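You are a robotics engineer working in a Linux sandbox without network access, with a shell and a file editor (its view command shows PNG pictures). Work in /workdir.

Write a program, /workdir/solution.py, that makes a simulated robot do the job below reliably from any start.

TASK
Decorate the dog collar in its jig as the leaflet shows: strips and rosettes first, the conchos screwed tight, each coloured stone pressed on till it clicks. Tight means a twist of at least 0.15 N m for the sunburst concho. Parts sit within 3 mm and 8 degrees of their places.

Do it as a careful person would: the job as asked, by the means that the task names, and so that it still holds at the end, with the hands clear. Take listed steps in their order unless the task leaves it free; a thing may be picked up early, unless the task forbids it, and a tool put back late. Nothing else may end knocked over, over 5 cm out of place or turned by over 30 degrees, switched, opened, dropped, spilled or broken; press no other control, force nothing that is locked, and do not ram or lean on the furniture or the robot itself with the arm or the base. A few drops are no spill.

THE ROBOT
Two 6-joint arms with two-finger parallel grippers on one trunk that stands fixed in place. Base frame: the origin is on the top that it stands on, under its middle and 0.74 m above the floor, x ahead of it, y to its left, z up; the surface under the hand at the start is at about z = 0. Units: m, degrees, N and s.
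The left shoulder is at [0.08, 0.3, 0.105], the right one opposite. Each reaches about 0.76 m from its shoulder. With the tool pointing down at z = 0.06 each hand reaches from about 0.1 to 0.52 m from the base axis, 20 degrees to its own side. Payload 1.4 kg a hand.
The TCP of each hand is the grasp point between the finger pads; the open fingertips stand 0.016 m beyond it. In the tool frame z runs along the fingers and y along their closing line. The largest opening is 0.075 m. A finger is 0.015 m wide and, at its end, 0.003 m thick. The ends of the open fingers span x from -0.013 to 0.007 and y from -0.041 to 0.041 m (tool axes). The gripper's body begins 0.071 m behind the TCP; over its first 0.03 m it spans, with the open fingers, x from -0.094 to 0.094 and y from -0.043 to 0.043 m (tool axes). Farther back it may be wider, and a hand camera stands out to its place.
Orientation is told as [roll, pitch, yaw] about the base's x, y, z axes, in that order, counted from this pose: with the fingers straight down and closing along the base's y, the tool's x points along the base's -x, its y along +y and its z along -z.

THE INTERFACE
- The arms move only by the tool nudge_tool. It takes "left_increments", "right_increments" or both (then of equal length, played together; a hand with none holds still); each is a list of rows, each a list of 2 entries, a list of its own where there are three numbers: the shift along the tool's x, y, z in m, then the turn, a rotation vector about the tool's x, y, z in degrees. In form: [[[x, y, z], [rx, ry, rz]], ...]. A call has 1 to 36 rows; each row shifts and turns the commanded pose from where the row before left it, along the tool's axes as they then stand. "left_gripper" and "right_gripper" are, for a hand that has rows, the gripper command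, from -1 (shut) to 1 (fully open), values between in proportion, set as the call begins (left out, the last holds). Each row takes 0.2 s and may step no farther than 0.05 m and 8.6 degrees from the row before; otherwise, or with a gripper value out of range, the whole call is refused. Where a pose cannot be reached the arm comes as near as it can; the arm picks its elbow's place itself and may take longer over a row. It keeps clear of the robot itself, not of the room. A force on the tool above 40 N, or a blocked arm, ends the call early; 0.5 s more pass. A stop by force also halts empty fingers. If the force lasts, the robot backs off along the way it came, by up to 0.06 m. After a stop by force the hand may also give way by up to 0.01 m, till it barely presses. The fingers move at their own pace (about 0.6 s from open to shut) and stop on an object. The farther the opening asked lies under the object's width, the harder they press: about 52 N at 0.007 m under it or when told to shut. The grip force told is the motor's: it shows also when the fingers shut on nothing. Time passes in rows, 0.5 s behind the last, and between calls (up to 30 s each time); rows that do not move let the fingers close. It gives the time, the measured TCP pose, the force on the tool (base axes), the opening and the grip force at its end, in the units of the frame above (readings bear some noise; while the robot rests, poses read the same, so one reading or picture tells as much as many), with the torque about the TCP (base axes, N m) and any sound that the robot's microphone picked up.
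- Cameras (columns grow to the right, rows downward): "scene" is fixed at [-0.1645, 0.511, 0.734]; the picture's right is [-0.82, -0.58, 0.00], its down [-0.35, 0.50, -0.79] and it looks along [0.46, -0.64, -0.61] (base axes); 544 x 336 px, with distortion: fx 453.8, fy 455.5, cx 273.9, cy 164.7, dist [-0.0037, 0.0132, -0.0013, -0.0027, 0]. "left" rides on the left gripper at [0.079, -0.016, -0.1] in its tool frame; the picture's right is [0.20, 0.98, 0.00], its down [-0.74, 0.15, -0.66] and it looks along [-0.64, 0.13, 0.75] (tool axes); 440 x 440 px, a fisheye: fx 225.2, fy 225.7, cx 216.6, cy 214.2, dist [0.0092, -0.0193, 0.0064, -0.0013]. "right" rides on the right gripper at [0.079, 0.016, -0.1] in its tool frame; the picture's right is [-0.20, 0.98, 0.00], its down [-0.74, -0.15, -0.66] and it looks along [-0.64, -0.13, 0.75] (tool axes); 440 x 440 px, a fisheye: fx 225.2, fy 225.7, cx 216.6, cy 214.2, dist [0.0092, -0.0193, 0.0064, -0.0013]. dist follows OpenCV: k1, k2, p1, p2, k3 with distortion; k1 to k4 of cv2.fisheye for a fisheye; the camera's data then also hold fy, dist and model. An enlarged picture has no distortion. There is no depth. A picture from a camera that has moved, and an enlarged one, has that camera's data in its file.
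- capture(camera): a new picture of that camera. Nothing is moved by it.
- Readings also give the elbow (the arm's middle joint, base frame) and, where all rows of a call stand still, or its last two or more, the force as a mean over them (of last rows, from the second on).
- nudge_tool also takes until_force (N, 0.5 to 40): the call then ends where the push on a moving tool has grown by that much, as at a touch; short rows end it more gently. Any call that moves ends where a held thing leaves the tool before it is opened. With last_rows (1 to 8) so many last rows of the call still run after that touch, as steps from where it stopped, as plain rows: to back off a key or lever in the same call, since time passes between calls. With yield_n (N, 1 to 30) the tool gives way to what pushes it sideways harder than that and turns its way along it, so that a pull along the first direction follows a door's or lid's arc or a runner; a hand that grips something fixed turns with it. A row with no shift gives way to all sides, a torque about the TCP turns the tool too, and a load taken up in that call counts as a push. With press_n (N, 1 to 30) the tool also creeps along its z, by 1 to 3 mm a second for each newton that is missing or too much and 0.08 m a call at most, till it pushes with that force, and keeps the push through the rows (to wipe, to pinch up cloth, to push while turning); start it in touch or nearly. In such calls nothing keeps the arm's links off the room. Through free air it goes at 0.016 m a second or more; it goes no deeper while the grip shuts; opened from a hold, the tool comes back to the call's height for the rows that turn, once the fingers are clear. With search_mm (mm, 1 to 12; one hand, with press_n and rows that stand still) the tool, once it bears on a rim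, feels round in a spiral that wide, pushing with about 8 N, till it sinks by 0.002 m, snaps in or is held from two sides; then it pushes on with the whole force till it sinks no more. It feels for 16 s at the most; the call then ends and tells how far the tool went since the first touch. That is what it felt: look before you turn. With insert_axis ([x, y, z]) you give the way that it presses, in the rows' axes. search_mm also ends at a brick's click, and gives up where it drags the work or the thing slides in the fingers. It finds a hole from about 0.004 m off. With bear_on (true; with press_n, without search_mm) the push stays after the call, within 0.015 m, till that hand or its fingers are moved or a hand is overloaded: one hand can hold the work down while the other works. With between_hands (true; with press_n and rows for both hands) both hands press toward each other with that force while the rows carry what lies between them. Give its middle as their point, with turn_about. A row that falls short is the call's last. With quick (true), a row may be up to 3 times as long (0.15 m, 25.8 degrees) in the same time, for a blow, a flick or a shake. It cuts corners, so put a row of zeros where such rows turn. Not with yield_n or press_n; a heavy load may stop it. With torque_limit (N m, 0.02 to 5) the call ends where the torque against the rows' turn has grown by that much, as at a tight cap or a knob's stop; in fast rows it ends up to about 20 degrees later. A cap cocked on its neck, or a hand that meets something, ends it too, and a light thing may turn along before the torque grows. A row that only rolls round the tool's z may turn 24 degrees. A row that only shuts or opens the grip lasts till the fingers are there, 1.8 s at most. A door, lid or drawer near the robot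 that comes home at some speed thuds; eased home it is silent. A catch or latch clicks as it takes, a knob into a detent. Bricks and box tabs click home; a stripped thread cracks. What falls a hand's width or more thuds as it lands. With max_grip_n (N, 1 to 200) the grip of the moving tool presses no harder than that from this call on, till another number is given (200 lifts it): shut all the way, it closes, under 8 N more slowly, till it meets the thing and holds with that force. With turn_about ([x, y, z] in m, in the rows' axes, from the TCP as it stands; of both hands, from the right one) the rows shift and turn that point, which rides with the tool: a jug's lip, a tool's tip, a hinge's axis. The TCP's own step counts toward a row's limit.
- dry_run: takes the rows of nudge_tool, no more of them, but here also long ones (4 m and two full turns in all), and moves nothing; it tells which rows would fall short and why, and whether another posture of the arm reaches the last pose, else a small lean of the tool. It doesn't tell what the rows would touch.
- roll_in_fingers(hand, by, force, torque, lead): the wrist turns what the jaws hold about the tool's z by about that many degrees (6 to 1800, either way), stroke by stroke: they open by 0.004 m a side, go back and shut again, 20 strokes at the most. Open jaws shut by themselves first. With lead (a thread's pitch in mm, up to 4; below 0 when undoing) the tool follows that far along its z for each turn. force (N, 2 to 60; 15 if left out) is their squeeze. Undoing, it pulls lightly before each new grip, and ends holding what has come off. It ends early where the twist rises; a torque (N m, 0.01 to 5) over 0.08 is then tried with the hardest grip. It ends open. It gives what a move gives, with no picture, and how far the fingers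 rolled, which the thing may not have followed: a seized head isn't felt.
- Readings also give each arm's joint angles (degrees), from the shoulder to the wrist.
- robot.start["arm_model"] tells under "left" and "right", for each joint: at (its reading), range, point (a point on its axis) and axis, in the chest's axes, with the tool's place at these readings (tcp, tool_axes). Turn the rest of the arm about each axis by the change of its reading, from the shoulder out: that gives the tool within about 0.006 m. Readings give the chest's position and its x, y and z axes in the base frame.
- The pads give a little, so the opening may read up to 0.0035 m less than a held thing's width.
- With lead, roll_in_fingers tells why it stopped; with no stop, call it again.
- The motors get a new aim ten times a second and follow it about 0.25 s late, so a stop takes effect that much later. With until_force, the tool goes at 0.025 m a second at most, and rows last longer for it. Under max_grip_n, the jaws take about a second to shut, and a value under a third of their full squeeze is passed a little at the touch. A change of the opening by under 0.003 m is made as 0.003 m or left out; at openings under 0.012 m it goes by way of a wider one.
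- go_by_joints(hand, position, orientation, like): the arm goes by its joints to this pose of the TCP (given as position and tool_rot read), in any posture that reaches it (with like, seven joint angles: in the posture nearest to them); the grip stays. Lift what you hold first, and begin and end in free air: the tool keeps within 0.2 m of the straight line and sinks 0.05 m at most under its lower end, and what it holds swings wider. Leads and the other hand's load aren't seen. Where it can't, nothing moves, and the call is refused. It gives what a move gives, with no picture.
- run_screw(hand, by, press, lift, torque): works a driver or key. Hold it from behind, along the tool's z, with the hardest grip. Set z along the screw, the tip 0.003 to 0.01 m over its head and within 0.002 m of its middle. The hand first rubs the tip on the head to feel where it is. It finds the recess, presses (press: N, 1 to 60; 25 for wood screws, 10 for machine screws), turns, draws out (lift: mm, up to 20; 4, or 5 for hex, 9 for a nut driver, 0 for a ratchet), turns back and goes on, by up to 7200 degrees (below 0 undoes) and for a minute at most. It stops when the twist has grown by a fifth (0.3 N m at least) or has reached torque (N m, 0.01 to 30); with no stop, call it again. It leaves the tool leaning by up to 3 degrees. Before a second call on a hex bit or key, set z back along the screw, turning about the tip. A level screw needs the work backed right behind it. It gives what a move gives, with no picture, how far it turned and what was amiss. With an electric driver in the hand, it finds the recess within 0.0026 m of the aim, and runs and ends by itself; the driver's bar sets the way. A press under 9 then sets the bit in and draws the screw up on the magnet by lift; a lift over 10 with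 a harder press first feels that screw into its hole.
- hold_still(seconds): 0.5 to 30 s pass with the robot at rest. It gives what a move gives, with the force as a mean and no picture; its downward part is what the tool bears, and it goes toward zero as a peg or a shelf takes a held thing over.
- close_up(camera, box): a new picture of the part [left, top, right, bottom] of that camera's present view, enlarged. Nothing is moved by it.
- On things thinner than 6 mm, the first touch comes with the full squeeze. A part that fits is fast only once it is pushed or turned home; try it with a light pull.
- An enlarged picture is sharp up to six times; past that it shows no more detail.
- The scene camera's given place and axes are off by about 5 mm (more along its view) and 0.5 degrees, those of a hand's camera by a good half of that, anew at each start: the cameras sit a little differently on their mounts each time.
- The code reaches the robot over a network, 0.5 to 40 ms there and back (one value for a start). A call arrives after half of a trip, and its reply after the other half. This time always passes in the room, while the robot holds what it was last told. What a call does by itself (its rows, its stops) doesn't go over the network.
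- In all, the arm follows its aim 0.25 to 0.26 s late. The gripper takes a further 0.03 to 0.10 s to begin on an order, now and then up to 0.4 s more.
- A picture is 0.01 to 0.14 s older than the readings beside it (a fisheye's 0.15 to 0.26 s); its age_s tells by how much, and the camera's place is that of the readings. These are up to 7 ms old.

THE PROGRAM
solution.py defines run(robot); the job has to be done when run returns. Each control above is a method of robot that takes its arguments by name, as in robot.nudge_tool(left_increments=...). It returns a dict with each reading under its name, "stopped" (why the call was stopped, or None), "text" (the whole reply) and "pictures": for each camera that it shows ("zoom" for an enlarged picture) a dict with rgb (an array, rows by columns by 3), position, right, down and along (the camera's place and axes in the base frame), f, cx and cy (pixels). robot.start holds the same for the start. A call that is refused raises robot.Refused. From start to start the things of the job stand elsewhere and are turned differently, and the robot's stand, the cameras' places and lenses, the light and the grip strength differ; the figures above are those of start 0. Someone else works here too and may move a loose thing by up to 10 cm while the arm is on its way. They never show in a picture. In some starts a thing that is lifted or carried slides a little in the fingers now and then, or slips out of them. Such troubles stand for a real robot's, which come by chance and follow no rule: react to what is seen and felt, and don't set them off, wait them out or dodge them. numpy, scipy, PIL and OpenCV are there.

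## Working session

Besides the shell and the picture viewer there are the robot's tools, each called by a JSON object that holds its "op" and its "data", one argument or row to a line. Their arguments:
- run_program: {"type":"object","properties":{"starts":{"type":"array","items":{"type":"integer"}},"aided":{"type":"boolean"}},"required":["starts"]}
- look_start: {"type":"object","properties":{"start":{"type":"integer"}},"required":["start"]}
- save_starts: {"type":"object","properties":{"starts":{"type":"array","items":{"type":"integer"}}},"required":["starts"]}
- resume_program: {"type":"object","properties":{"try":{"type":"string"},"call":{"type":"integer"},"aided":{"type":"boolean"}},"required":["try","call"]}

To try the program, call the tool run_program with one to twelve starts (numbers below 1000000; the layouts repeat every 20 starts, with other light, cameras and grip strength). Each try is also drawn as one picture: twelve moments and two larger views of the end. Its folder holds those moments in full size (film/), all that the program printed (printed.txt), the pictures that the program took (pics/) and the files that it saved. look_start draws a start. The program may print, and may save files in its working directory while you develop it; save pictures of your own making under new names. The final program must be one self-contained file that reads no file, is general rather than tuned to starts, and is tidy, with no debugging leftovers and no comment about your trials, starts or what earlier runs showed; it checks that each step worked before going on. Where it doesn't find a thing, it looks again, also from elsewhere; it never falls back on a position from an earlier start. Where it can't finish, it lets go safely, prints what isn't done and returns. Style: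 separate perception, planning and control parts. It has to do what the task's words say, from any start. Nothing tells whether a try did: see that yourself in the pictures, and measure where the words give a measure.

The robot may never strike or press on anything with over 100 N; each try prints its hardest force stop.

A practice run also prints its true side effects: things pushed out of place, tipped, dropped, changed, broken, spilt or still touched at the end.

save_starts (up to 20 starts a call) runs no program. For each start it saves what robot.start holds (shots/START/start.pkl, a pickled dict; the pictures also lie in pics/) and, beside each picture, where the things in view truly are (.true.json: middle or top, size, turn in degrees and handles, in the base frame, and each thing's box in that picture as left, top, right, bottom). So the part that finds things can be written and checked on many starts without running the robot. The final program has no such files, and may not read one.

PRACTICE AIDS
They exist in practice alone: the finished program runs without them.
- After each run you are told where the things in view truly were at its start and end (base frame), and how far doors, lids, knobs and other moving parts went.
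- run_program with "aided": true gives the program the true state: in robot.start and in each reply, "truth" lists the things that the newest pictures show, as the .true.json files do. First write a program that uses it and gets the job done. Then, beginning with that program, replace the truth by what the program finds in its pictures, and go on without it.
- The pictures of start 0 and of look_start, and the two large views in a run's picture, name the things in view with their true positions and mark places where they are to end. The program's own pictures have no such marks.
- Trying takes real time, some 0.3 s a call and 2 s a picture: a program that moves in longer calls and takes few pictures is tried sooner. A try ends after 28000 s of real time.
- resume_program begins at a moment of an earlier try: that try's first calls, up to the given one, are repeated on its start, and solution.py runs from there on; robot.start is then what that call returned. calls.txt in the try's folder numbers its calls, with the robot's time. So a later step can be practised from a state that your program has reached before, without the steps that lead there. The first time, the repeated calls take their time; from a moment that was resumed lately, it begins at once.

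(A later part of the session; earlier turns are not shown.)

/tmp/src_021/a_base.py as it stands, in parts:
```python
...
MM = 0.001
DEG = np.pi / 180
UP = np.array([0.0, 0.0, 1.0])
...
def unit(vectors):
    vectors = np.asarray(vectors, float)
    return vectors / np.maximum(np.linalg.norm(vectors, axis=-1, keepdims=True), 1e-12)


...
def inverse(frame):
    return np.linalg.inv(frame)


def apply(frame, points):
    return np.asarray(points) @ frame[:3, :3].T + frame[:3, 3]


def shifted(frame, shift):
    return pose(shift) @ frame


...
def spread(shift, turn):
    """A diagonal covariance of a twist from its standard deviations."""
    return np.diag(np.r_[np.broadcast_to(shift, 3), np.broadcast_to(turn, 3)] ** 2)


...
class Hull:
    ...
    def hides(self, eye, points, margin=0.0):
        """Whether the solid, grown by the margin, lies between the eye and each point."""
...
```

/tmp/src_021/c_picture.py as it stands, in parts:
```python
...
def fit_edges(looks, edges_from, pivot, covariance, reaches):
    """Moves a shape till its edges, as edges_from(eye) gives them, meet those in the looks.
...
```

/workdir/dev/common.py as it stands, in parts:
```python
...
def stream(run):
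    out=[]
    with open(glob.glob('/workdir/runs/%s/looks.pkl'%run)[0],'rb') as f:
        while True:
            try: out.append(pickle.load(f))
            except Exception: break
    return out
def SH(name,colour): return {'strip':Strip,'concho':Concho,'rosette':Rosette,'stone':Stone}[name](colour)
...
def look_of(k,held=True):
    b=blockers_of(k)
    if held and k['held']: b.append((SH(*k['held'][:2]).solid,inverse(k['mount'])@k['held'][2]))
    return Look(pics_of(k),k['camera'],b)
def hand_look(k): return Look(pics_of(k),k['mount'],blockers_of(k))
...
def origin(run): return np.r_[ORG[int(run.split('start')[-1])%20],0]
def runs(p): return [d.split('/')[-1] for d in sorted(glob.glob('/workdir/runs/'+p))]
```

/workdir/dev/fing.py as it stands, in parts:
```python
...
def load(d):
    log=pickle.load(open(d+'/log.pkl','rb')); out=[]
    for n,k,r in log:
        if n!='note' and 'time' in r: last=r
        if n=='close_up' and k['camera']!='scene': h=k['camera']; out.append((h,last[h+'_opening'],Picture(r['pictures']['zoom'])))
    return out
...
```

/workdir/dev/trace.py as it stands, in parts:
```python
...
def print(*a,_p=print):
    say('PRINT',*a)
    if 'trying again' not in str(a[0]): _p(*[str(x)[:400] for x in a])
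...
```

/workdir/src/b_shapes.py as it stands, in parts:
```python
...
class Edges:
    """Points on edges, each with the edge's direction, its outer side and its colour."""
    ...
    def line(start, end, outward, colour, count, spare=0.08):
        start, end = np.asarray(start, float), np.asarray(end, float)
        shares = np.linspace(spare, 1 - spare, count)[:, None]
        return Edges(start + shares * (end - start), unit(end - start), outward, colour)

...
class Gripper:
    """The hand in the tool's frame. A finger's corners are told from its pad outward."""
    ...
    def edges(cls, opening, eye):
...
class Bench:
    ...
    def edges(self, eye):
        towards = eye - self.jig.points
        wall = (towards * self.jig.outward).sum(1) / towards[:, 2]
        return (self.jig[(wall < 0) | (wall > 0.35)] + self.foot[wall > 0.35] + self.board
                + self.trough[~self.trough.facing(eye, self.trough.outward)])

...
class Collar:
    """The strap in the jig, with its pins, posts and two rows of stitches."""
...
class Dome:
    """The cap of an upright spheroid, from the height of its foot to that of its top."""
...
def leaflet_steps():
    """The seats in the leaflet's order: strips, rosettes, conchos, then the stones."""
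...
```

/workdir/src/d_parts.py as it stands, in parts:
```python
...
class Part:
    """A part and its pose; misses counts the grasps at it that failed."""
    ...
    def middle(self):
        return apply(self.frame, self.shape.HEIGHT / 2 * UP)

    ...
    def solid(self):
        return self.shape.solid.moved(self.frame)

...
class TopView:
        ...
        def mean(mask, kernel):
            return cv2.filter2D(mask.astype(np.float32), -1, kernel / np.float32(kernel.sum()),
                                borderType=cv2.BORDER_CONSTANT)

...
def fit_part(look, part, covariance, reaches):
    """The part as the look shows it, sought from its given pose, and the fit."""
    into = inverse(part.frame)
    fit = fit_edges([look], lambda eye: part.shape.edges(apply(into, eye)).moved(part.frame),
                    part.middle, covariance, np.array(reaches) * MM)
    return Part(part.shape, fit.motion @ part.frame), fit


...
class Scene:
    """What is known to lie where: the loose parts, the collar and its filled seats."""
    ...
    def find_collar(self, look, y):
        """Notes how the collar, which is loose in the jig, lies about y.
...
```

View /workdir/pics/m1.png

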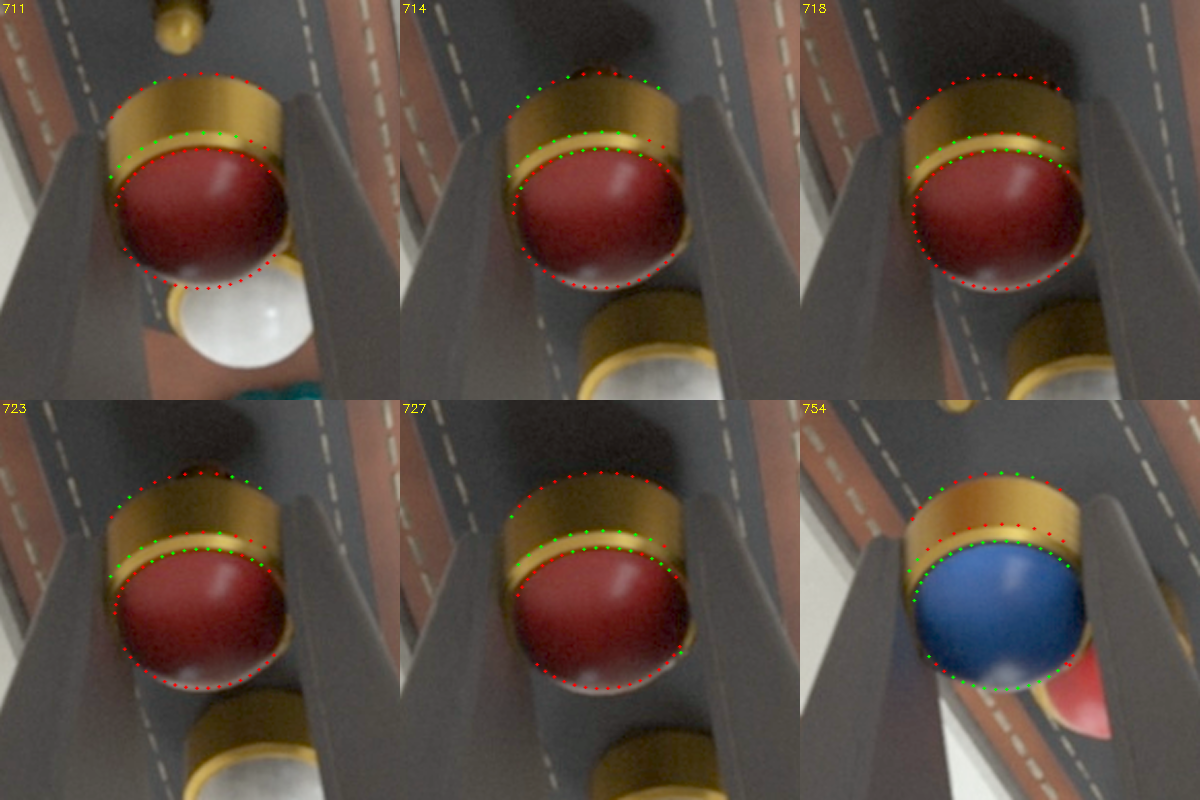

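```bash
cd /workdir/dev; cat z4.py; cat > h2.py <<'E'
from common import *
# held stones: estimate in the tool frame vs. truth in the tool frame
for run in runs(sys.argv[1]):
    A=stream(run); o=origin(run); last=-99; line=''
    for k in A:
        if not k['held'] or k['held'][0]!=sys.argv[2] or not k['truth']: continue
        sh=SH(*k['held'][:2]); p=Part(sh,k['held'][2]); tool=k['camera']@inverse(k['mount'])
        T=[t for t in k['truth'] if sys.argv[2] in t['name']]
        if not T: continue
        t=min(T,key=lambda t:np.linalg.norm(np.array(t['centre'])-o-apply(tool,p.middle)))
        tt=apply(inverse(tool),np.array(t['centre'])-o+[0,0,0.0006])
        if k['n']-last>12: line+='\n %s %d %s:'%(run[-2:],k['n'],sh.colour)
        last=k['n']; line+=' (%.1f %.1f|%.1f %.1f)'%(p.middle[0]/MM,p.middle[2]/MM,tt[0]/MM,tt[2]/MM)
    print(line[1:])
E
python3 h2.py '023*' stone | cut -c1-230
```

```text
from common import *
import re
seats=leaflet_steps(); G=[]
for run in runs(sys.argv[1]):
    O=origin(run); A={k['n']:k for k in stream(run) if k['tag']=='look'}; last=-99
    for l in open('/workdir/runs/%s/verbose.txt'%run):
        m=re.match(r'(\d+) +PART at \[([^\]]*)\]',l)
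        if not m: continue
        k=A[int(m[1])]; k['O']=O
        if k['n']-last>9: G.append([])
        last=k['n']; G[-1].append(k)
CZ={'strip':1.0,'rosette':1.0,'concho':5.0,'stone':6.0}
def tz(k,p):
    name=k['held'][0]; c=[t for t in k['truth'] if name in t['name'] and 'centre' in t]; t=min(c,key=lambda t:np.linalg.norm(np.array(t['centre'])-k['O']-p-CZ[name]*MM*UP)); return t['centre'][2]/MM-CZ[name],t['tilt']
def free(sd,turn): return lambda look,held: best_fit(look,[held],spread(sd*MM,np.array(turn)*DEG),(3,2,1,0.6,0.4,0.3))[0]
V={'now':find_held}
R={}
for g in G:
    name=g[0]['held'][0]; sh=SH(*g[0]['held'][:2])

    for v,f in V.items():
        p=Part(sh,shifted(g[0]['held'][2],-float(sys.argv[2])*MM*UP)); e=[]
        for k in g[:3]:
            p=f(hand_look(k),p); T=k['camera']@inverse(k['mount']); w=Part(sh,T@p.frame); z,t=tz(k,w.frame[:3,3]); e.append([w.frame[2,3]/MM-z,w.tilt/DEG-t])
        lat=[np.nan]*2
        if z<20.5:
            sc=Scene(0); sc.collar_pose=k['collar']; sc.filled=seats[:k['filled']]; seat=seats[k['filled']]; sc.find_collar(look_of(k),seat.y)
            lat=(((apply(inverse(sc.collar_pose),w.frame[:3,3])-[0,seat.y,0])*[1,1,0])@T[:3,:3]/MM)[:2]
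        R.setdefault((name,v),[]).append(np.r_[np.mean(e[1:],0),lat])
for key,r in sorted(R.items()): r=np.array(r); print(key,len(r),'z,tilt,x,y mean',np.nanmean(r,0),'sd',np.nanstd(r,0),'max',np.nanmax(abs(r),0))
 49 656 blue: (-0.5 11.1|-3.4 10.3) (-0.3 11.2|-3.8 10.4) (-0.3 11.2|-3.4 10.3)
 49 687 red: (-0.5 11.1|-2.2 10.5) (0.1 11.5|-2.8 10.1) (0.1 11.5|-2.7 10.7)
 49 719 white: (0.4 10.9|-2.5 10.9) (0.2 10.8|-2.7 10.4) (0.3 10.8|-2.2 10.7)
 49 755 white: (-0.9 11.9|-5.4 10.7) (-1.7 11.3|-4.6 11.0) (-1.7 11.3|-4.2 10.8)
 49 786 red: (-1.1 11.1|-1.4 10.8) (-1.0 11.2|-1.7 10.1) (-1.0 11.2|-1.2 10.9)
 49 816 blue: (-0.1 11.4|-0.3 10.5) (0.0 11.4|0.5 10.6) (-0.0 11.4|0.0 11.1)
 53 625 blue: (-0.1 10.8|1.1 13.0) (-0.1 11.5|-0.5 12.7) (-0.3 11.8|-0.0 12.7)
 53 654 red: (0.3 11.9|1.7 10.4) (0.3 11.8|1.3 11.1) (0.3 11.8|0.9 10.6)
 53 684 white: (-0.7 10.3|0.0 9.1) (-0.8 10.3|-1.0 10.7) (-0.8 10.3|-0.4 10.9)
 53 717 white: (0.7 12.8|0.5 12.8) (1.0 13.1|-0.4 11.7) (1.0 13.1|0.3 11.7)
 53 750 red: (-1.9 12.8|-1.7 9.3) (-1.7 13.0|-1.1 9.6) (-1.7 12.9|-1.0 10.4)
 53 779 blue: (-0.2 11.4|0.9 9.3) (0.6 11.9|0.9 10.3) (0.6 11.9|0.6 9.7) (0.6 11.9|1.0 10.6) (0.6 11.9|0.8 9.8)
 55 698 blue: (1.5 12.1|6.4 10.8) (1.7 12.3|6.2 11.5) (1.7 12.2|7.3 11.5)
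 55 730 red: (0.4 12.0|3.9 10.4) (0.4 11.9|3.8 9.9) (0.4 12.0|4.0 9.4)
 55 809 white: (-1.1 12.0|0.5 10.0) (-0.7 11.7|1.6 9.7) (-0.6 11.7|1.2 9.7)
 55 841 white: (0.1 11.7|0.2 10.8) (-0.1 11.5|1.0 10.2) (-0.1 11.5|1.2 10.8)
 55 876 red: (-0.3 10.4|-1.7 9.3) (0.4 10.9|-0.5 9.5) (0.5 10.9|-1.1 9.6)
 55 909 blue: (0.5 11.5|0.4 10.8) (0.1 11.3|1.0 11.0) (0.1 11.2|1.1 10.5)
 62 746 blue: (0.9 11.3|0.6 12.6) (0.4 12.4|0.9 12.6) (0.4 12.3|1.0 12.5)
 62 776 red: (-0.6 10.6|-0.1 11.7) (0.1 11.2|-0.2 12.3) (-0.1 11.4|-0.3 11.9)
 62 812 white: (0.0 10.5|0.1 11.4) (0.1 10.6|-0.1 10.1) (0.1 10.6|0.6 9.5)
 62 851 white: (-0.2 11.5|1.8 10.5) (0.3 11.8|1.6 11.2) (0.3 11.8|1.4 11.0)
 62 892 red: (-0.1 11.9|0.4 12.1) (0.2 12.2|-0.9 12.3) (0.2 12.2|-1.9 12.1)
 62 924 blue: (-0.5 10.7|-0.2 11.7) (-0.5 11.7|-0.5 11.9) (-0.7 11.8|-0.3 11.8)
 63 644 blue: (0.4 11.2|0.5 11.5) (0.5 11.3|1.2 11.3) (0.5 11.3|1.4 11.2)
 63 674 red: (0.6 11.5|1.8 10.9) (0.7 11.5|2.2 10.8) (0.6 11.5|1.8 10.5)
 63 708 white: (0.7 11.1|1.7 12.0) (0.8 11.2|1.3 10.6) (0.8 11.1|1.6 10.9)
 63 745 white: (-1.7 13.2|-0.4 13.1) (-1.3 13.5|-0.4 12.1) (-1.4 13.5|-0.2 12.9) (-1.4 13.5|-0.4 12.7) (-1.3 13.5|0.3 12.6)
 63 784 red: (0.3 10.8|2.2 10.5) (0.7 11.0|2.2 9.7) (0.7 11.0|2.2 10.2)
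 63 820 blue: (-0.4 12.1|0.5 10.3) (-0.3 12.2|0.6 10.7) (-0.2 12.2|0.7 10.3) (-0.2 12.2|0.1 10.3) (-0.2 12.2|0.5 10.3) (-0.2 12.2|0.1 10.5) (-0.2 12.2|-0.0 10.3) (-0.2 12.2|0.5 10.9) (-0.2 12.2|-0.2 11.0)
 65 935 blue: (0.1 11.1|10.8 11.3) (0.3 11.2|11.8 9.6) (0.3 11.2|11.7 9.3) (0.3 11.2|11.8 9.3) (0.3 11.2|11.9 9.7)
 65 979 red: (-0.6 12.1|13.4 9.9) (0.0 12.5|14.4 10.9) (0.0 12.5|14.2 9.8)
 65 1014 white: (-1.0 11.9|13.6 9.7) (-0.9 11.9|14.0 9.8) (-0.9 11.9|13.9 9.7) (-0.8 11.9|13.9 10.1) (-0.8 11.9|13.9 9.8) (-0.8 11.9|14.2 9.8) (-0.9 11.8|14.6 9.9) (-0.9 11.9|14.1 10.3) (-0.8 11.9|13.9 9.9) (-0.9 11.8|13.8 10.6) (
 66 685 blue: (-0.5 12.7|2.4 10.8) (0.1 13.0|2.6 10.9) (0.1 13.0|2.5 10.2)
 66 716 red: (-0.6 10.9|2.4 10.2) (0.4 11.5|2.8 9.6) (0.3 11.5|2.4 10.0)
 66 747 white: (-0.0 9.8|-0.3 10.1) (-0.0 10.3|-0.2 9.6) (-0.1 10.3|-0.5 10.0)
 68 566 blue: (-0.7 10.5|-0.3 11.5) (-0.2 10.8|0.5 10.4) (-0.1 10.9|0.0 10.6)
 68 598 red: (0.8 11.5|1.7 10.8) (1.1 11.7|1.6 11.2) (1.1 11.7|1.5 10.4)
 68 629 white: (0.1 11.4|0.5 11.2) (0.5 11.7|0.3 10.7) (0.5 11.6|0.7 10.4) (0.5 11.6|0.3 10.8) (0.5 11.6|0.5 11.0)
 68 670 white: (-0.3 10.9|-0.6 10.6) (-0.4 10.8|-1.0 11.1) (-0.4 10.8|-0.1 11.6) (-0.4 10.8|-0.6 11.3) (-0.4 10.8|0.6 9.7)
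 68 711 red: (1.1 10.8|2.0 11.3) (1.2 10.9|2.2 11.2) (1.2 10.9|2.2 10.6) (1.2 10.9|2.7 10.9) (-1.5 14.8|2.7 11.0)
 68 754 blue: (1.5 10.7|1.2 10.7) (1.4 10.7|1.8 10.5) (1.5 10.7|1.4 10.8)
 72 696 blue: (0.3 11.1|1.6 11.5) (0.8 11.5|1.4 12.1) (0.8 11.5|2.3 10.7)
 72 729 red: (0.2 11.0|1.6 10.3) (0.8 11.4|1.3 11.3) (0.8 11.4|0.5 11.3)
 72 766 white: (1.0 11.1|1.7 11.0) (1.4 11.3|1.7 10.6) (1.3 11.3|3.5 9.3)
 72 798 white: (0.6 12.0|4.7 8.0) (0.7 11.9|4.6 8.6) (0.7 11.9|5.4 8.9)
 72 831 red: (0.7 12.2|2.0 10.6) (1.2 12.5|2.2 9.8) (1.2 12.5|1.9 12.8)
 72 864 blue: (-0.5 18.1|1.4 17.3) (0.5 18.9|0.9 17.3) (0.5 18.9|1.0 18.0)
 74 557 blue: (0.1 10.9|0.6 10.9) (0.6 11.3|0.3 11.5) (0.5 11.3|0.5 10.6)
 74 593 red: (-0.4 14.1|4.2 12.3) (1.1 15.1|3.8 12.1) (1.1 15.1|4.3 11.9)
 74 631 white: (1.1 11.3|1.0 13.2) (0.9 11.2|0.4 10.4) (0.9 11.2|0.0 8.6)
 74 669 white: (-0.5 11.3|-2.2 10.1) (-0.6 11.2|-1.4 10.3) (-0.5 11.2|-1.5 10.5)
 74 705 red: (0.6 10.9|2.3 10.5) (1.0 11.2|1.7 11.7) (1.1 11.2|0.7 12.0)
 74 740 blue: (-0.7 13.0|0.8 12.8)
 74 763 blue: (-0.0 11.0|2.5 12.5)
 74 787 blue: (-1.0 10.6|-2.2 10.4)
 74 810 blue: (-0.3 11.2|1.3 11.8)
 74 832 blue: (-0.3 10.5|0.1 10.8)
 74 854 blue: (-0.4 11.7|-0.3 11.4)
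 74 879 blue: (-0.0 13.5|-0.4 12.9)
 79 1498 blue: (1.7 11.1|2.4 11.3) (0.9 11.6|2.6 11.1) (0.9 11.5|2.6 10.9) (0.9 11.5|2.2 11.6) (0.9 11.5|1.3 11.5)
 79 1542 red: (2.1 11.2|4.2 10.1) (2.4 11.4|4.0 9.9) (2.3 11.4|4.1 10.6)
 79 1575 white: (0.9 10.4|1.7 10.5) (0.8 10.4|0.6 10.0) (0.9 10.4|1.0 10.5)
 79 1608 white: (1.1 10.6|1.7 11.3) (2.1 11.3|2.3 12.0) (2.1 11.3|2.4 11.8)
 79 1672 red: (-0.1 14.4|2.8 11.1) (0.4 14.7|3.4 11.5) (0.5 14.8|4.4 12.0)
 79 1705 blue: (0.5 10.7|2.0 11.5) (1.2 11.2|1.0 11.2) (1.2 11.2|1.6 11.2) (1.2 11.2|1.2 12.1) (1.2 11.2|1.1 11.7)
 80 695 blue: (1.6 10.8|1.9 12.5) (1.3 10.7|0.8 10.8) (1.3 10.7|1.5 10.8)
 80 727 red: (-1.1 11.0|-0.4 10.7) (-0.7 11.4|0.1 10.4) (-0.6 11.4|-0.2 10.6)
 80 757 white: (0.3 11.2|-0.4 11.7) (0.3 11.2|-0.8 10.9) (0.3 11.2|0.2 10.9)
 80 789 white: (0.7 11.3|1.2 9.8) (1.0 11.4|0.4 10.7) (0.9 11.4|0.6 11.0)
```

```bash
cd /workdir; cat src/c_picture.py
```

```text
# ======================================================================================
# Perception
# ======================================================================================

class Picture:
    """One picture and its lens. Points are given in the camera's frame."""

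    def __init__(self, data):
        self.rgb = np.asarray(data["rgb"], np.float32)
        self.focal = np.array([data["f"], data.get("fy") or data["f"]])
        self.centre = np.array([data["cx"], data["cy"]])
        self.size = np.array(self.rgb.shape[1::-1])
        self.fisheye = data.get("model") == "fisheye"
        self.distortion = data.get("dist")
        self.stated_pose = pose(data["position"],
                                squared([data["right"], data["down"], data["along"]]))

    def bend(self, angles):
        k, square = self.distortion, angles ** 2
        return angles * (1 + square * (k[0] + square * (k[1] + square * (k[2] + square * k[3]))))

    def project(self, points):
        plane, depth = points[..., :2], points[..., 2:]
        if self.fisheye:
            radius = np.maximum(np.linalg.norm(plane, axis=-1, keepdims=True), 1e-12)
            return self.centre + self.focal * plane / radius * self.bend(
                np.minimum(np.arctan2(radius, depth), 1.4))
        plane = plane / np.maximum(depth, 1e-3)
        if self.distortion is not None:
            k1, k2, p1, p2, k3 = self.distortion
            square = np.minimum((plane ** 2).sum(-1, keepdims=True), 1.0)
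            plane = (plane * (1 + square * (k1 + square * (k2 + square * k3)))
                     + 2 * plane * (plane @ [[p2], [p1]]) + square * [p2, p1])
        return self.centre + self.focal * plane

    def rays(self, pixels):
        plane = (np.asarray(pixels, float) - self.centre) / self.focal
        if not self.fisheye:
            return unit(np.concatenate([plane, np.ones_like(plane[..., :1])], -1))
        bent = np.linalg.norm(plane, axis=-1, keepdims=True)
        angles = 2 * bent - self.bend(bent)
        return np.concatenate([unit(plane) * np.sin(angles), np.cos(angles)], -1)

    def shows(self, pixels, border=3.0):
        inside = ((pixels > border) & (pixels < self.size - 1 - border)).all(-1)
        if self.fisheye:
            inside &= np.linalg.norm((pixels - self.centre) / self.focal, axis=-1) < 1.0
        return inside

    def sample(self, pixels, image=None):
        pixels = np.asarray(pixels, np.float32)
        grid = pixels.reshape(len(pixels), -1, 2)
        values = cv2.remap(self.rgb if image is None else image, grid, None, cv2.INTER_LINEAR,
                           borderMode=cv2.BORDER_REPLICATE)
        return values.reshape(pixels.shape[:-1] + (-1,))

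    def find_edges(self, pixels, normals, colours, reach):
        """Seeks along each normal for a fall of its colour: the offset and the steepness."""
        step, rim = 0.5, 6
        offsets = step * np.arange(-np.ceil(reach / step) - rim, np.ceil(reach / step) + rim + 1)
        lines = pixels[:, None] + offsets[:, None] * normals[:, None]
        aside = normals[:, None, ::-1] * [1.2, -1.2]
        profile = sum(self.sample(lines + side * aside) for side in (-1, 0, 1)) / 3
        fall = -gaussian_filter1d((profile * colours[:, None]).sum(-1), max(1.6, reach / 5),
                                  axis=1, order=1)[:, rim - 1:1 - rim] / step
        offsets = offsets[rim:-rim]
        before, here, after = fall[:, :-2], fall[:, 1:-1], fall[:, 2:]
        peaks = np.where((here >= before) & (here > after), np.maximum(here, 0), 0)
        best = (np.sqrt(peaks) * np.exp(-0.5 * (offsets / reach) ** 2)).argmax(1)
        at = np.arange(len(best)), best
        curvature = np.minimum(before[at] - 2 * here[at] + after[at], -1e-6)
        fine = np.clip(0.5 * (before[at] - after[at]) / curvature, -1, 1)
        return offsets[best] + step * fine, peaks[at]


@dataclass
class Look:
    """Pictures from one place of a camera, the widest first, and what hides things there."""

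    pictures: list
    camera: np.ndarray
    blockers: list = field(default_factory=list)

    @property
    def eye(self):
        return self.camera[:3, 3]

    def local(self, points):
        return (points - self.eye) @ self.camera[:3, :3]

    def hidden(self, points, margin=0.5 * MM):
        """Whether a blocker, a solid with its pose in the camera's frame, hides each point."""
        local, hidden = self.local(points), np.zeros(len(points), bool)
        for solid, frame in self.blockers:
            into = inverse(frame)
            hidden |= solid.hides(into[:3, 3], apply(into, local), margin)
        return hidden

    def on_level(self, picture, pixels, height):
        """Where the rays through these pixels meet a level plane."""
        rays = picture.rays(pixels) @ self.camera[:3, :3].T
        return self.eye + rays * ((height - self.eye[2]) / np.minimum(rays[..., 2:], -1e-3))

    def measure(self, edges, reach, pivot):
        """Seeks each edge in the sharpest picture that shows it.

        Gives for each edge in view how its place in the picture changes with a twist about
        the pivot, how far off it was found (both in pixels), and the steepness there.
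        """
        edges = edges[~self.hidden(edges.points, 0.5 * MM + 0.3 * reach)]
        rows = [np.empty((0, 9))]
        for picture in sorted(self.pictures, key=lambda p: -p.focal[0]):
            shown = picture.shows(picture.project(self.local(edges.points)))
            if not shown.any():
                continue
            seen, edges = edges[shown], edges[~shown]
            pixels = picture.project(self.local(seen.points))
            slopes = np.stack([picture.project(self.local(seen.points + 1e-5 * axis)) - pixels
                               for axis in np.eye(3)], -1) / 1e-5
            normals = unit(np.einsum("nij,nj->ni", slopes, seen.along))[:, ::-1] * [1, -1]
            pulls = np.einsum("ni,nij->nj", normals, slopes)
            sides = np.where((pulls * seen.outward).sum(1, keepdims=True) < 0, -1, 1)
            span = max(1.5, reach * picture.focal[0] / np.linalg.norm(pivot - self.eye))
            offsets, steepness = picture.find_edges(pixels, normals * sides, seen.colour, span)
            pulls *= sides
            rows.append(np.c_[pulls, np.cross(seen.points - pivot, pulls), offsets,
                              steepness * max(1.0, span / 8), np.full(len(seen), span)])
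        return np.vstack(rows)


@dataclass
class Fit:
    """A rigid motion that lays a shape on the pictures, and how well they bear it out."""

    motion: np.ndarray
    information: np.ndarray
    in_view: int
    matched: int

    @property
    def support(self):
        return self.matched / max(self.in_view, 1)

    @property
    def score(self):
        """The support, with less credit to a shape of which little is in view."""
        return self.matched / (self.in_view + 20)


def fit_edges(looks, edges_from, pivot, covariance, reaches):
    """Moves a shape till its edges, as edges_from(eye) gives them, meet those in the looks.

    The covariance is that of the shape's twist about the pivot beforehand; the reaches
    tell, round by round, how far from its place an edge is sought.
    """
    prior, twist = np.linalg.inv(covariance), np.zeros(6)
    for reach in reaches:
        moved = motion(twist, pivot)
        rows = np.vstack([look.measure(edges_from(apply(inverse(moved), look.eye)).moved(moved),
                                       reach, apply(moved, pivot)) for look in looks])
        found = rows[rows[:, 7] > 1.5]
        slopes, offsets, noise = found[:, :6], found[:, 6], np.maximum(0.5, found[:, 8] / 4)
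        trust = 0.3 * np.minimum(1.0, found[:, 7] / 6) / noise ** 2
        step = np.zeros(6)
        for softness in (4, 2, 1, 1, 1):
            weights = trust / (1 + ((offsets - slopes @ step) / (softness * noise)) ** 2)
            information = slopes.T @ (slopes * weights[:, None])
            step = np.linalg.solve(information + prior,
                                   slopes.T @ (weights * offsets) - prior @ twist)
        twist = twist_of(motion(step, apply(moved, pivot)) @ moved, pivot)
    matched = (np.abs(offsets - slopes @ step) < 1.6 * noise) & (found[:, 7] > 3)
    return Fit(motion(twist, pivot), information, len(rows), int(matched.sum()))


# --------------------------------------------------------------------------------------
# Finding the bench, and the cameras on it
# --------------------------------------------------------------------------------------

def colour_features(rgb):
    """Brightness and two measures of hue, all of which only shift with the light."""
    logs = np.log(np.asarray(rgb, np.float32) + 12)
    return logs @ np.array([[0.3, 1.0, 1.5], [0.4, 0.0, -3.0], [0.3, -1.0, 1.5]], np.float32)


def find_bench(look):
    """The bench's pose in the look's frame, from a top view of the table, and its score."""
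    spacing, picture = 4 * MM, look.pictures[0]
    table = level_grid((-0.1, 0.72), (-0.8, 0.8), spacing, 0.01)
    pixels = picture.project(look.local(table))
    view = colour_features(picture.sample(pixels))
    shown = picture.shows(pixels)
    view[~shown] = np.median(view[shown], axis=0)
    best = (-1.0, np.eye(4))
    for yaw in np.arange(-30, 31, 2) * DEG:
        turned = pose(axes=rotation(yaw * UP))
        corners = apply(turned, rectangle((-0.05, 0.185), (-0.3, 0.275), 0))
        spans = np.c_[corners.min(0), corners.max(0)]
        patch = level_grid(spans[0], spans[1], spacing, 0)
        on_bench = apply(inverse(turned), patch)
        model = colour_features(Bench.paint(on_bench))
        inside = within(on_bench, ((-0.05, 0.185), (-0.3, 0.275))).astype(np.float32)
        model = (model - model[inside > 0].mean(0)) * inside[..., None]
        scores = cv2.matchTemplate(view, model, cv2.TM_CCOEFF_NORMED) / np.sqrt(inside.mean())
        at = np.unravel_index(scores.argmax(), scores.shape)
        if scores[at] > best[0]:
            best = (float(scores[at]), shifted(turned, (table[at] - patch[0, 0]) * [1, 1, 0]))
    return best[1], best[0]


def match_bench(look, pivot, covariance):
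    """The motion of the bench, within the covariance, that best matches its colours."""
    picture, random = look.pictures[0], np.random.default_rng(0)
    points = random.uniform([-0.06, -0.32, 0], [0.2, 0.29, 0], (3000, 3))
    points[:, 2] = Bench.height(points)
    points = points[picture.shows(picture.project(look.local(points)), 15)
                    & ~look.hidden(points, 8 * MM)
                    & (np.linalg.norm(points - look.eye, axis=1) < 0.45)][:500]
    if len(points) < 100:
        return np.eye(4)
    model = colour_features(Bench.paint(points))
    model = unit((model - model.mean(0)).ravel())
    prior, mean, scatter = np.linalg.inv(covariance), np.zeros(6), 1.5 * covariance
    for blur, count in ((5, 1500), (4, 700), (3, 500), (2, 400), (1.5, 300), (1.2, 300), (1, 300)):
        image = colour_features(cv2.GaussianBlur(picture.rgb, (0, 0), blur))
        twists = random.multivariate_normal(mean, scatter, count)
        turns = Rotation.from_rotvec(twists[:, 3:]).as_matrix().transpose(0, 2, 1)
        places = pivot + twists[:, None, :3] + (points - pivot) @ turns
        seen = picture.sample(picture.project(look.local(places)), image)
        scores = unit((seen - seen.mean(1, keepdims=True)).reshape(count, -1)) @ model
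        scores -= 0.002 * np.einsum("ni,ij,nj->n", twists, prior, twists)
        elite = twists[np.argsort(-scores)[:25]]
        mean, scatter = elite[:10].mean(0), 1.3 * np.cov(elite.T) + 0.002 * covariance
    return motion(mean, pivot)


class ArmModel:
    """Where the tool and its camera truly are for given joint readings, learnt from looks.

    The unknowns are an offset of each joint, a shift of the arm's foot, a turn of the
    tool and the sag of shoulder and elbow. What the newest look shows beyond them is
    kept as a correction.
    """

    DOUBT = np.r_[np.array([2, 1, 1, 4, 4, 4]) * DEG, 0.02, 0.03, 0.012, np.full(3, 0.3 * DEG),
                  np.full(2, 1.5 * DEG)]
    ROUGHNESS = spread(0.7 * MM, 0.15 * DEG)

    def __init__(self, chain, base, mount):
        self.chain, self.base, self.mount = chain, base, mount
        self.values, self.covariance = np.zeros(len(self.DOUBT)), np.diag(self.DOUBT ** 2)
        self.correction = np.eye(4)
        self.sightings = []

    def levers(self, joints):
        tool, _, points = self.chain.solve(joints)
        return np.linalg.norm(tool[:2, 3] - points[1:3, :2], axis=1) - 0.25

    def offsets(self, joints):
        return self.values[:6] + np.r_[0, self.values[12:] * self.levers(joints), 0, 0, 0]

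    def plain(self, joints):
        return (shifted(self.base, self.values[6:9])
                @ self.chain.forward(joints + self.offsets(joints))
                @ pose(axes=rotation(self.values[9:12])))

    def tool(self, joints):
        return self.correction @ self.plain(joints)

    def joints_for(self, tool, near=None):
        goal = (inverse(self.correction @ shifted(self.base, self.values[6:9])) @ tool
                @ pose(axes=rotation(-self.values[9:12])))
        true = self.chain.backward(goal, None if near is None else near + self.values[:6])
        return None if true is None else true - self.offsets(true - self.values[:6])

    def jacobian(self, joints):
        """How the tool's twist in the bench frame follows the joints."""
        return np.kron(np.eye(2), self.base[:3, :3]) @ self.chain.jacobian(joints + self.values[:6])

    def sensitivity(self, joints):
        by_joints = self.jacobian(joints)
        by_turn = np.vstack([np.zeros((3, 3)), self.plain(joints)[:3, :3]])
        return np.c_[by_joints, np.eye(6, 3), by_turn, by_joints[:, 1:3] * self.levers(joints)]

    def uncertainty(self, joints):
        slopes = self.sensitivity(joints)
        return slopes @ self.covariance @ slopes.T + self.ROUGHNESS

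    def learn(self, joints, camera, information):
        """Takes in where a look found the camera, with that finding's information."""
        weight = np.linalg.inv(np.linalg.inv(information + np.linalg.inv(spread(0.05, 0.2)))
                               + self.ROUGHNESS)
        self.sightings = [old for old in self.sightings[-80:]
                          if np.abs(old[0] - joints).max() > 4 * DEG] + [(joints, camera, weight)]
        for _ in range(3 if len(self.sightings) < 8 else 1):
            normal, pull = np.diag(self.DOUBT ** -2.0), -self.values / self.DOUBT ** 2
            for posture, seen, weight in self.sightings:
                slopes = self.sensitivity(posture)
                error = difference(seen @ inverse(self.mount), self.plain(posture))
                if len(self.sightings) > 6:
                    weight = weight / (1 + error @ weight @ error / 30)
                normal, pull = normal + slopes.T @ weight @ slopes, pull + slopes.T @ weight @ error
            self.covariance = np.linalg.inv(normal)
            self.values = self.values + self.covariance @ pull
        self.correction = camera @ inverse(self.mount) @ inverse(self.plain(joints))


def slide_bench(look, doubt):
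    """The shift of the bench along its length that best matches its colours."""
    picture = look.pictures[0]
    points = level_grid((-0.032, 0.168), (-0.42, 0.4), 4 * MM, 0.0).reshape(-1, 3)
    points[:, 2] = Bench.height(points * [1, 0, 0])
    pixels = picture.project(look.local(points))
    shown = picture.shows(pixels) & ~look.hidden(points, 4 * MM)
    if shown.sum() < 200:
        return np.eye(4)
    points, seen = points[shown], colour_features(picture.sample(pixels[shown]))
    seen = unit((seen - seen.mean(0)).ravel())

    def score(shift):
        model = colour_features(Bench.paint(points - [0, shift, 0]))
        return seen @ unit((model - model.mean(0)).ravel()) - 0.001 * (shift / doubt) ** 2

    return pose([0, max(np.arange(-4 * doubt, 4 * doubt, 2 * MM), key=score), 0])


def locate_camera(look, pivot, covariance, edges_from):
    """Corrects the look's camera pose by the bench's edges; None where they don't fit."""
    def attempt(camera, reaches):
        trial = Look(look.pictures, camera, look.blockers)
        fit = fit_edges([trial], edges_from, pivot, 4 * covariance, np.array(reaches) * MM)
        trial.camera = inverse(fit.motion) @ camera
        return fit, trial

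    doubt = np.sqrt(np.linalg.eigvalsh(covariance[:3, :3]).max())
    tries = [attempt(look.camera, (4, 2, 1, 0.5, 0.3))] if doubt < 3 * MM else []
    if not tries or tries[0][0].support < 0.6:
        wider = covariance + spread(3 * MM, 0.7 * DEG)
        for start in (np.eye(4), match_bench(look, pivot, wider)):
            _, trial = attempt(inverse(start) @ look.camera, (10, 7, 4, 2, 1))
            slide = slide_bench(trial, max(doubt, 4 * MM))
            tries.append(attempt(inverse(slide) @ trial.camera, (4, 2, 1, 0.5, 0.3)))
    fit, trial = max(tries, key=lambda tried: tried[0].matched)
    if fit.support < (0.45 if doubt < 3 * MM else 0.65) or fit.matched < 60:
        return None
    look.camera = trial.camera
    return fit


def fit_mount(views, opening, mount):
    """The camera's true pose on the hand, from views of the open fingers; None if they fail."""
    fit = fit_edges([Look(pictures, mount) for pictures in views],
                    lambda eye: Gripper.edges(opening, eye), Gripper.TIP * UP,
                    spread(3 * MM, 0.3 * DEG), np.array([7, 6, 4, 2.5, 1.5, 0.8, 0.4, 0.3]) * MM)
    fit_mount.fit = fit
    return inverse(fit.motion) @ mount if fit.support > 0.5 else None
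```

```bash
cd /workdir/runs; grep -E "  collar" 023_start65/verbose.txt | awk 'NR%3==0' | cut -c1-70 | head -40
```

```text
75   collar [-0.2 -0.2  0.6 -0.1 -0.5 -0.2] 0.76
99   collar [-0.2 -0.2  0.5 -0.2 -0.3 -0.1] 0.99
123   collar [ 0.9 -1.0 -0.6 -0.0 -0.5  0.0] 0.77
134   collar [ 0.8 -1.1 -1.3  0.0 -0.4 -0.0] 0.69
183   collar [ 0.4 -0.7 -0.8 -0.0 -0.1  0.0] 0.77
205   collar [ 0.4 -1.8 -1.1  0.1 -0.3  0.1] 0.75
218   collar [ 0.3 -2.8 -1.0  0.2 -0.3  0.2] 0.72
232   collar [ 0.3 -4.1 -1.2  0.2 -0.3  0.2] 0.77
245   collar [ 0.5 -5.5 -1.5  0.1 -0.4  0.1] 0.71
259   collar [-0.4 -6.4 -0.0  0.1 -0.2  0.1] 0.79
273   collar [-0.2 -7.9  0.3  0.2 -0.0  0.2] 0.76
321   collar [ 0.6 -8.1 -1.2  0.3 -0.2  0.3] 0.74
352   collar [-0.8 -8.2  0.2 -0.2 -0.2  0.2] 0.65
374   collar [  0.2 -10.7  -0.0  -0.2  -0.6   0.1] 0.57
421   collar [  0.2 -12.0   0.1  -0.4  -0.6   0.2] 0.64
476   collar [  1.1 -10.2  -1.5   0.1  -0.4   0.1] 0.81
489   collar [  0.3 -10.2  -0.0   0.0  -0.3  -0.0] 0.70
516   collar [  0.4 -10.8  -0.5  -0.1   0.1  -0.1] 0.79
543   collar [ -0.0 -10.9  -0.0  -0.2  -0.0  -0.2] 0.73
577   collar [ -0.2 -11.4   0.0  -0.2   0.0  -0.2] 0.70
626   collar [  0.2 -11.8   0.8  -0.1   0.4  -0.2] 0.74
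704   collar [  1.3 -13.8  -1.4   0.1  -0.4   0.2] 0.74
728   collar [  1.0 -13.9  -1.6   0.3  -0.5   0.0] 0.74
755   collar [  1.6 -13.5  -1.5   0.2  -0.5   0.1] 0.71
782   collar [  1.8 -10.5  -1.7   0.2  -0.5   0.1] 0.73
809   collar [  1.2 -12.0  -1.5   0.2  -0.5   0.0] 0.74
844   collar [  1.2 -14.2  -1.7   0.2  -0.6   0.0] 0.70
883   collar [  1.4 -13.2  -1.7   0.1  -0.5   0.1] 0.74
935   collar [  0.2 -14.1   0.5   0.5  -0.2   0.1] 0.88
948   collar [  1.1 -14.1  -1.1   0.8  -0.3   0.1] 0.84
979   collar [  0.4 -13.2   0.2   0.4  -0.4   0.1] 0.76
994   collar [ -0.8 -14.2   1.0   0.2  -0.1  -0.1] 0.71
1022   collar [ -0.2 -15.1  -0.5   0.2  -0.2   0.3] 0.84
1036   collar [ -0.2 -15.0  -0.2   0.2  -0.2   0.3] 0.76
1049   collar [ -0.2 -14.8  -0.5   0.2  -0.2   0.3] 0.81
1067   collar [ -0.2 -15.1  -0.4   0.2  -0.4   0.3] 0.80
1152   collar [ -0.4 -19.5  -0.5   0.1  -0.6  -0.0] 0.74
1228   collar [  0.3 -22.8  -1.5   0.1  -0.8  -0.0] 0.74
```

```bash
cd /workdir/dev; cat > h3.py <<'E'
from common import *
import re
seats=leaflet_steps(); G=[]
for run in runs(sys.argv[1]):
    O=origin(run); A={k['n']:k for k in stream(run) if k['tag']=='look'}; last=-99
    for l in open('/workdir/runs/%s/verbose.txt'%run):
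        m=re.match(r'(\d+) +PART at \[([^\]]*)\]',l)
        if not m: continue
        k=A[int(m[1])]; k['O']=O; k['run']=run
        if k['held'][0]!='stone': continue
        if k['n']-last>9: G.append([])
        last=k['n']; G[-1].append(k)
out=[]
for g in G:
    for k in g[:3]:
        sh=SH(*k['held'][:2]); p=Part(sh,g[0]['held'][2]); T=k['camera']@inverse(k['mount']); l=hand_look(k)
        sight=unit(p.middle-l.eye); doubt=spread(1.5*MM,0.5*DEG); doubt[:3,:3]-=0.999*(1.5*MM)**2*np.outer(sight,sight)
        p,fit=fit_part(l,p,doubt,(3,2,1,0.8,0.8)); sight=unit(p.middle-l.eye)
        w=apply(T,p.middle); c=[t for t in k['truth'] if 'stone' in t['name']]; t=min(c,key=lambda t:np.linalg.norm(np.array(t['centre'])-k['O']-w))
        sc=Scene(0); sc.collar_pose=k['collar']; sc.filled=seats[:k['filled']]; sc.find_collar(look_of(k),seats[k['filled']].y)
        dz=apply(sc.collar_pose,np.array([0,seats[k['filled']].y,Collar.TOP]))[2]-Collar.TOP
        far=(t['centre'][2]+0.1*MM+dz-w[2])/(T[:3,:3]@sight)[2]
        out.append((k['run'],g[0]['n'],k,shifted(p.frame,far*sight),far))
pickle.dump(out,open('/tmp/h3.pkl','wb')); print(len(out))
E
time python3 h3.py '023*'
cat > h4.py <<'E'
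from common import *
D=pickle.load(open('/tmp/h3.pkl','rb')); R={}
for run,n,k,F,far in D:
    sh=SH(*k['held'][:2]); p=Part(sh,F); l=hand_look(k); sight=unit(p.middle-l.eye)
    def size(sh,reaches=(1.5,1,0.6,0.4,0.3)):
        q,fit=fit_part(l,Part(sh,shifted(F,-far*sight)),spread(2*MM,0.3*DEG),reaches); return (q.middle-p.middle)@sight/MM,fit.support
    a=size(sh)
    s2=SH(*k['held'][:2])
    if sh.colour=='red': s2.dome=Dome(s2.DOME,s2.DOME_CENTRE,s2.SHOULDER,s2.HEIGHT,np.array([1.0,-0.5,0.0])); s2.dome.foot=Edges(sh.dome.foot.points,sh.dome.foot.along,sh.dome.foot.outward,sh.dome.foot.colour); 
    if sh.colour=='red':
        old=sh.dome.outline
        s2.dome.outline=lambda eye,old=old:(lambda e:Edges(e.points,e.along,e.outward,np.array([1.0,-0.5,0.0])))(old(eye))
    b=size(s2)
    ff=fit_edges([l],lambda eye:(lambda e:e[~p.solid.hides(eye,e.points,0.3*MM)])(Gripper.edges(k['opening'],eye)),Gripper.TIP*UP,spread([0.02*MM,0.5*MM,0.02*MM],0.01*DEG),np.array([1,0.6,0.4])*MM) if 0 else None
    R.setdefault((run[-2:],n,sh.colour,k['h'][0]),[]).append([-far/MM,a[0],a[1],b[0],b[1],p.middle[1]/MM,p.middle[2]/MM])
for key,r in R.items(): print(*key,np.mean(r,0))
for c in ('red','blue','white'):
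    r=np.array([np.mean(v,0) for k,v in R.items() if k[2]==c]); print(c,r.mean(0),r.std(0))
E
python3 h4.py
```

```text
189
49 656 blue r [ 0.44  0.52  0.63  0.52  0.63 -0.07 10.86]
49 687 red r [ 1.25  1.12  0.41 -1.16  0.46  0.17 10.51]
49 719 white r [-0.19  0.    0.69  0.    0.69 -0.08 10.94]
49 755 white r [ 0.62 -0.83  0.71 -0.83  0.71 -0.   10.82]
49 786 red r [ 0.47  0.39  0.38 -1.33  0.4   0.08 10.83]
49 816 blue r [ 0.49  0.34  0.67  0.34  0.67 -0.   11.05]
53 625 blue l [-2.37 -0.72  0.72 -0.72  0.72 -0.   13.  ]
53 654 red l [ 1.2   0.23  0.62 -1.22  0.5   0.04 10.88]
53 684 white l [-0.48 -0.85  0.72 -0.85  0.72  0.06 10.71]
53 717 white l [ 0.45 -0.77  0.68 -0.77  0.68  0.04 12.73]
53 750 red r [ 2.41  2.59  0.38 -2.22  0.39  0.11 11.01]
53 779 blue r [ 1.26  0.16  0.58  0.16  0.58  0.01 10.88]
55 698 blue l [ 0.35 -0.02  0.71 -0.02  0.71  0.1  12.  ]
55 730 red l [ 1.52  1.19  0.39 -1.2   0.51  0.02 10.78]
55 809 white r [ 1.63 -1.12  0.76 -1.12  0.76 -0.03 10.77]
55 841 white r [-0.2  -0.98  0.77 -0.98  0.77  0.17 11.68]
55 876 red r [ 0.6   1.36  0.45 -1.48  0.38  0.09 10.47]
55 909 blue r [ 0.56  0.    0.6   0.    0.6  -0.02 10.84]
62 746 blue r [-1.48  0.53  0.77  0.53  0.77  0.03 12.65]
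62 776 red r [-1.36 -0.53  0.41 -2.14  0.4   0.11 12.29]
62 812 white l [-0.63 -1.08  0.76 -1.08  0.76  0.21 11.08]
62 851 white l [ 1.02 -0.2   0.76 -0.2   0.76  0.08 10.99]
62 892 red r [-0.33  0.46  0.48 -1.41  0.55  0.05 12.45]
62 924 blue r [-1.38  0.73  0.72  0.73  0.72  0.02 12.15]
63 644 blue r [-0.42 -0.17  0.56 -0.17  0.56 -0.14 11.68]
63 674 red r [ 0.42  0.68  0.36 -1.61  0.42  0.   11.22]
63 708 white r [-0.27 -1.36  0.74 -1.36  0.74 -0.15 11.39]
63 745 white r [ 0.18 -1.55  0.72 -1.55  0.72  0.13 13.35]
63 784 red r [ 0.34  1.31  0.46 -1.63  0.54  0.03 10.75]
63 820 blue r [ 1.85  0.71  0.71  0.71  0.71 -0.07 10.69]
65 935 blue r [ 0.72  1.83  0.6   1.83  0.6   0.11 10.63]
65 979 red r [ 2.75  1.43  0.48 -0.98  0.64  0.16 10.29]
65 1014 white r [ 1.78 -0.72  0.79 -0.72  0.79 -0.07 10.45]
66 685 blue l [ 2.39  1.8   0.58  1.8   0.58  0.17 11.11]
66 716 red l [ 0.79  0.4   0.48 -0.72  0.55  0.14 10.92]
66 747 white r [-2.38 -1.3   0.7  -1.3   0.7   0.05 11.86]
68 566 blue r [-0.46 -0.12  0.81 -0.12  0.81 -0.07 11.23]
68 598 red r [ 0.86  1.34  0.5  -0.64  0.55  0.01 11.02]
68 629 white r [ 0.81 -0.94  0.67 -0.94  0.67  0.   11.  ]
68 670 white r [-0.26 -1.14  0.62 -1.14  0.62 -0.01 11.06]
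68 711 red r [ 0.21  1.31  0.28 -0.87  0.4   0.14 10.75]
68 754 blue r [ 0.19  0.64  0.49  0.64  0.49  0.03 10.58]
72 696 blue r [ 0.12  0.88  0.8   0.88  0.8   0.03 11.43]
72 729 red l [ 0.02  0.21  0.53 -1.24  0.56  0.06 11.37]
72 766 white r [-0.04 -0.79  0.82 -0.79  0.82 -0.09 11.37]
72 798 white r [ 1.61 -0.95  0.79 -0.95  0.79  0.04 10.67]
72 831 red r [ 0.62  0.79  0.43 -1.34  0.47  0.12 12.06]
72 864 blue r [-0.   -1.88  0.48 -1.88  0.48  0.5  18.94]
74 557 blue r [ 0.23  0.4   0.48  0.4   0.48 -0.05 11.11]
74 593 red r [ 3.11  2.11  0.55  2.83  0.49  0.36 12.6 ]
74 631 white r [-0.36 -2.56  0.67 -2.56  0.67 -0.22 11.5 ]
74 669 white r [ 0.83 -0.47  0.58 -0.47  0.58 -0.05 10.58]
74 705 red r [-1.01 -0.46  0.37 -2.36  0.39  0.02 12.08]
79 1498 blue r [-0.55  0.72  0.7   0.72  0.7  -0.02 11.37]
79 1542 red r [ 0.94  0.41  0.62 -1.03  0.53 -0.01 10.64]
79 1575 white r [-0.37 -0.44  0.69 -0.44  0.69 -0.08 10.71]
79 1608 white r [-0.79 -0.69  0.7  -0.69  0.7  -0.12 11.93]
79 1672 red r [ 1.7   1.29  0.56 -1.09  0.59 -0.01 13.39]
79 1705 blue r [-0.34  0.32  0.79  0.32  0.79 -0.   11.51]
80 695 blue r [-0.72 -0.35  0.61 -0.35  0.61 -0.05 11.26]
80 727 red r [ 0.86  0.05  0.33 -0.86  0.4   0.12 10.73]
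80 757 white r [-0.11 -0.98  0.76 -0.98  0.76 -0.06 11.34]
80 789 white r [ 1.12 -0.51  0.68 -0.51  0.68 -0.05 10.53]
red [ 0.83  0.84  0.45 -1.13  0.48  0.09 11.29] [1.07 0.76 0.09 1.   0.08 0.08 0.82]
blue [ 0.04  0.32  0.65  0.32  0.65  0.03 11.75] [1.08 0.79 0.1  0.79 0.1  0.13 1.77]
white [ 0.18 -0.92  0.72 -0.92  0.72 -0.01 11.25] [0.94 0.51 0.06 0.51 0.06 0.1  0.71]
real	0m19.751s
user	0m19.735s
sys	0m0.181s
```

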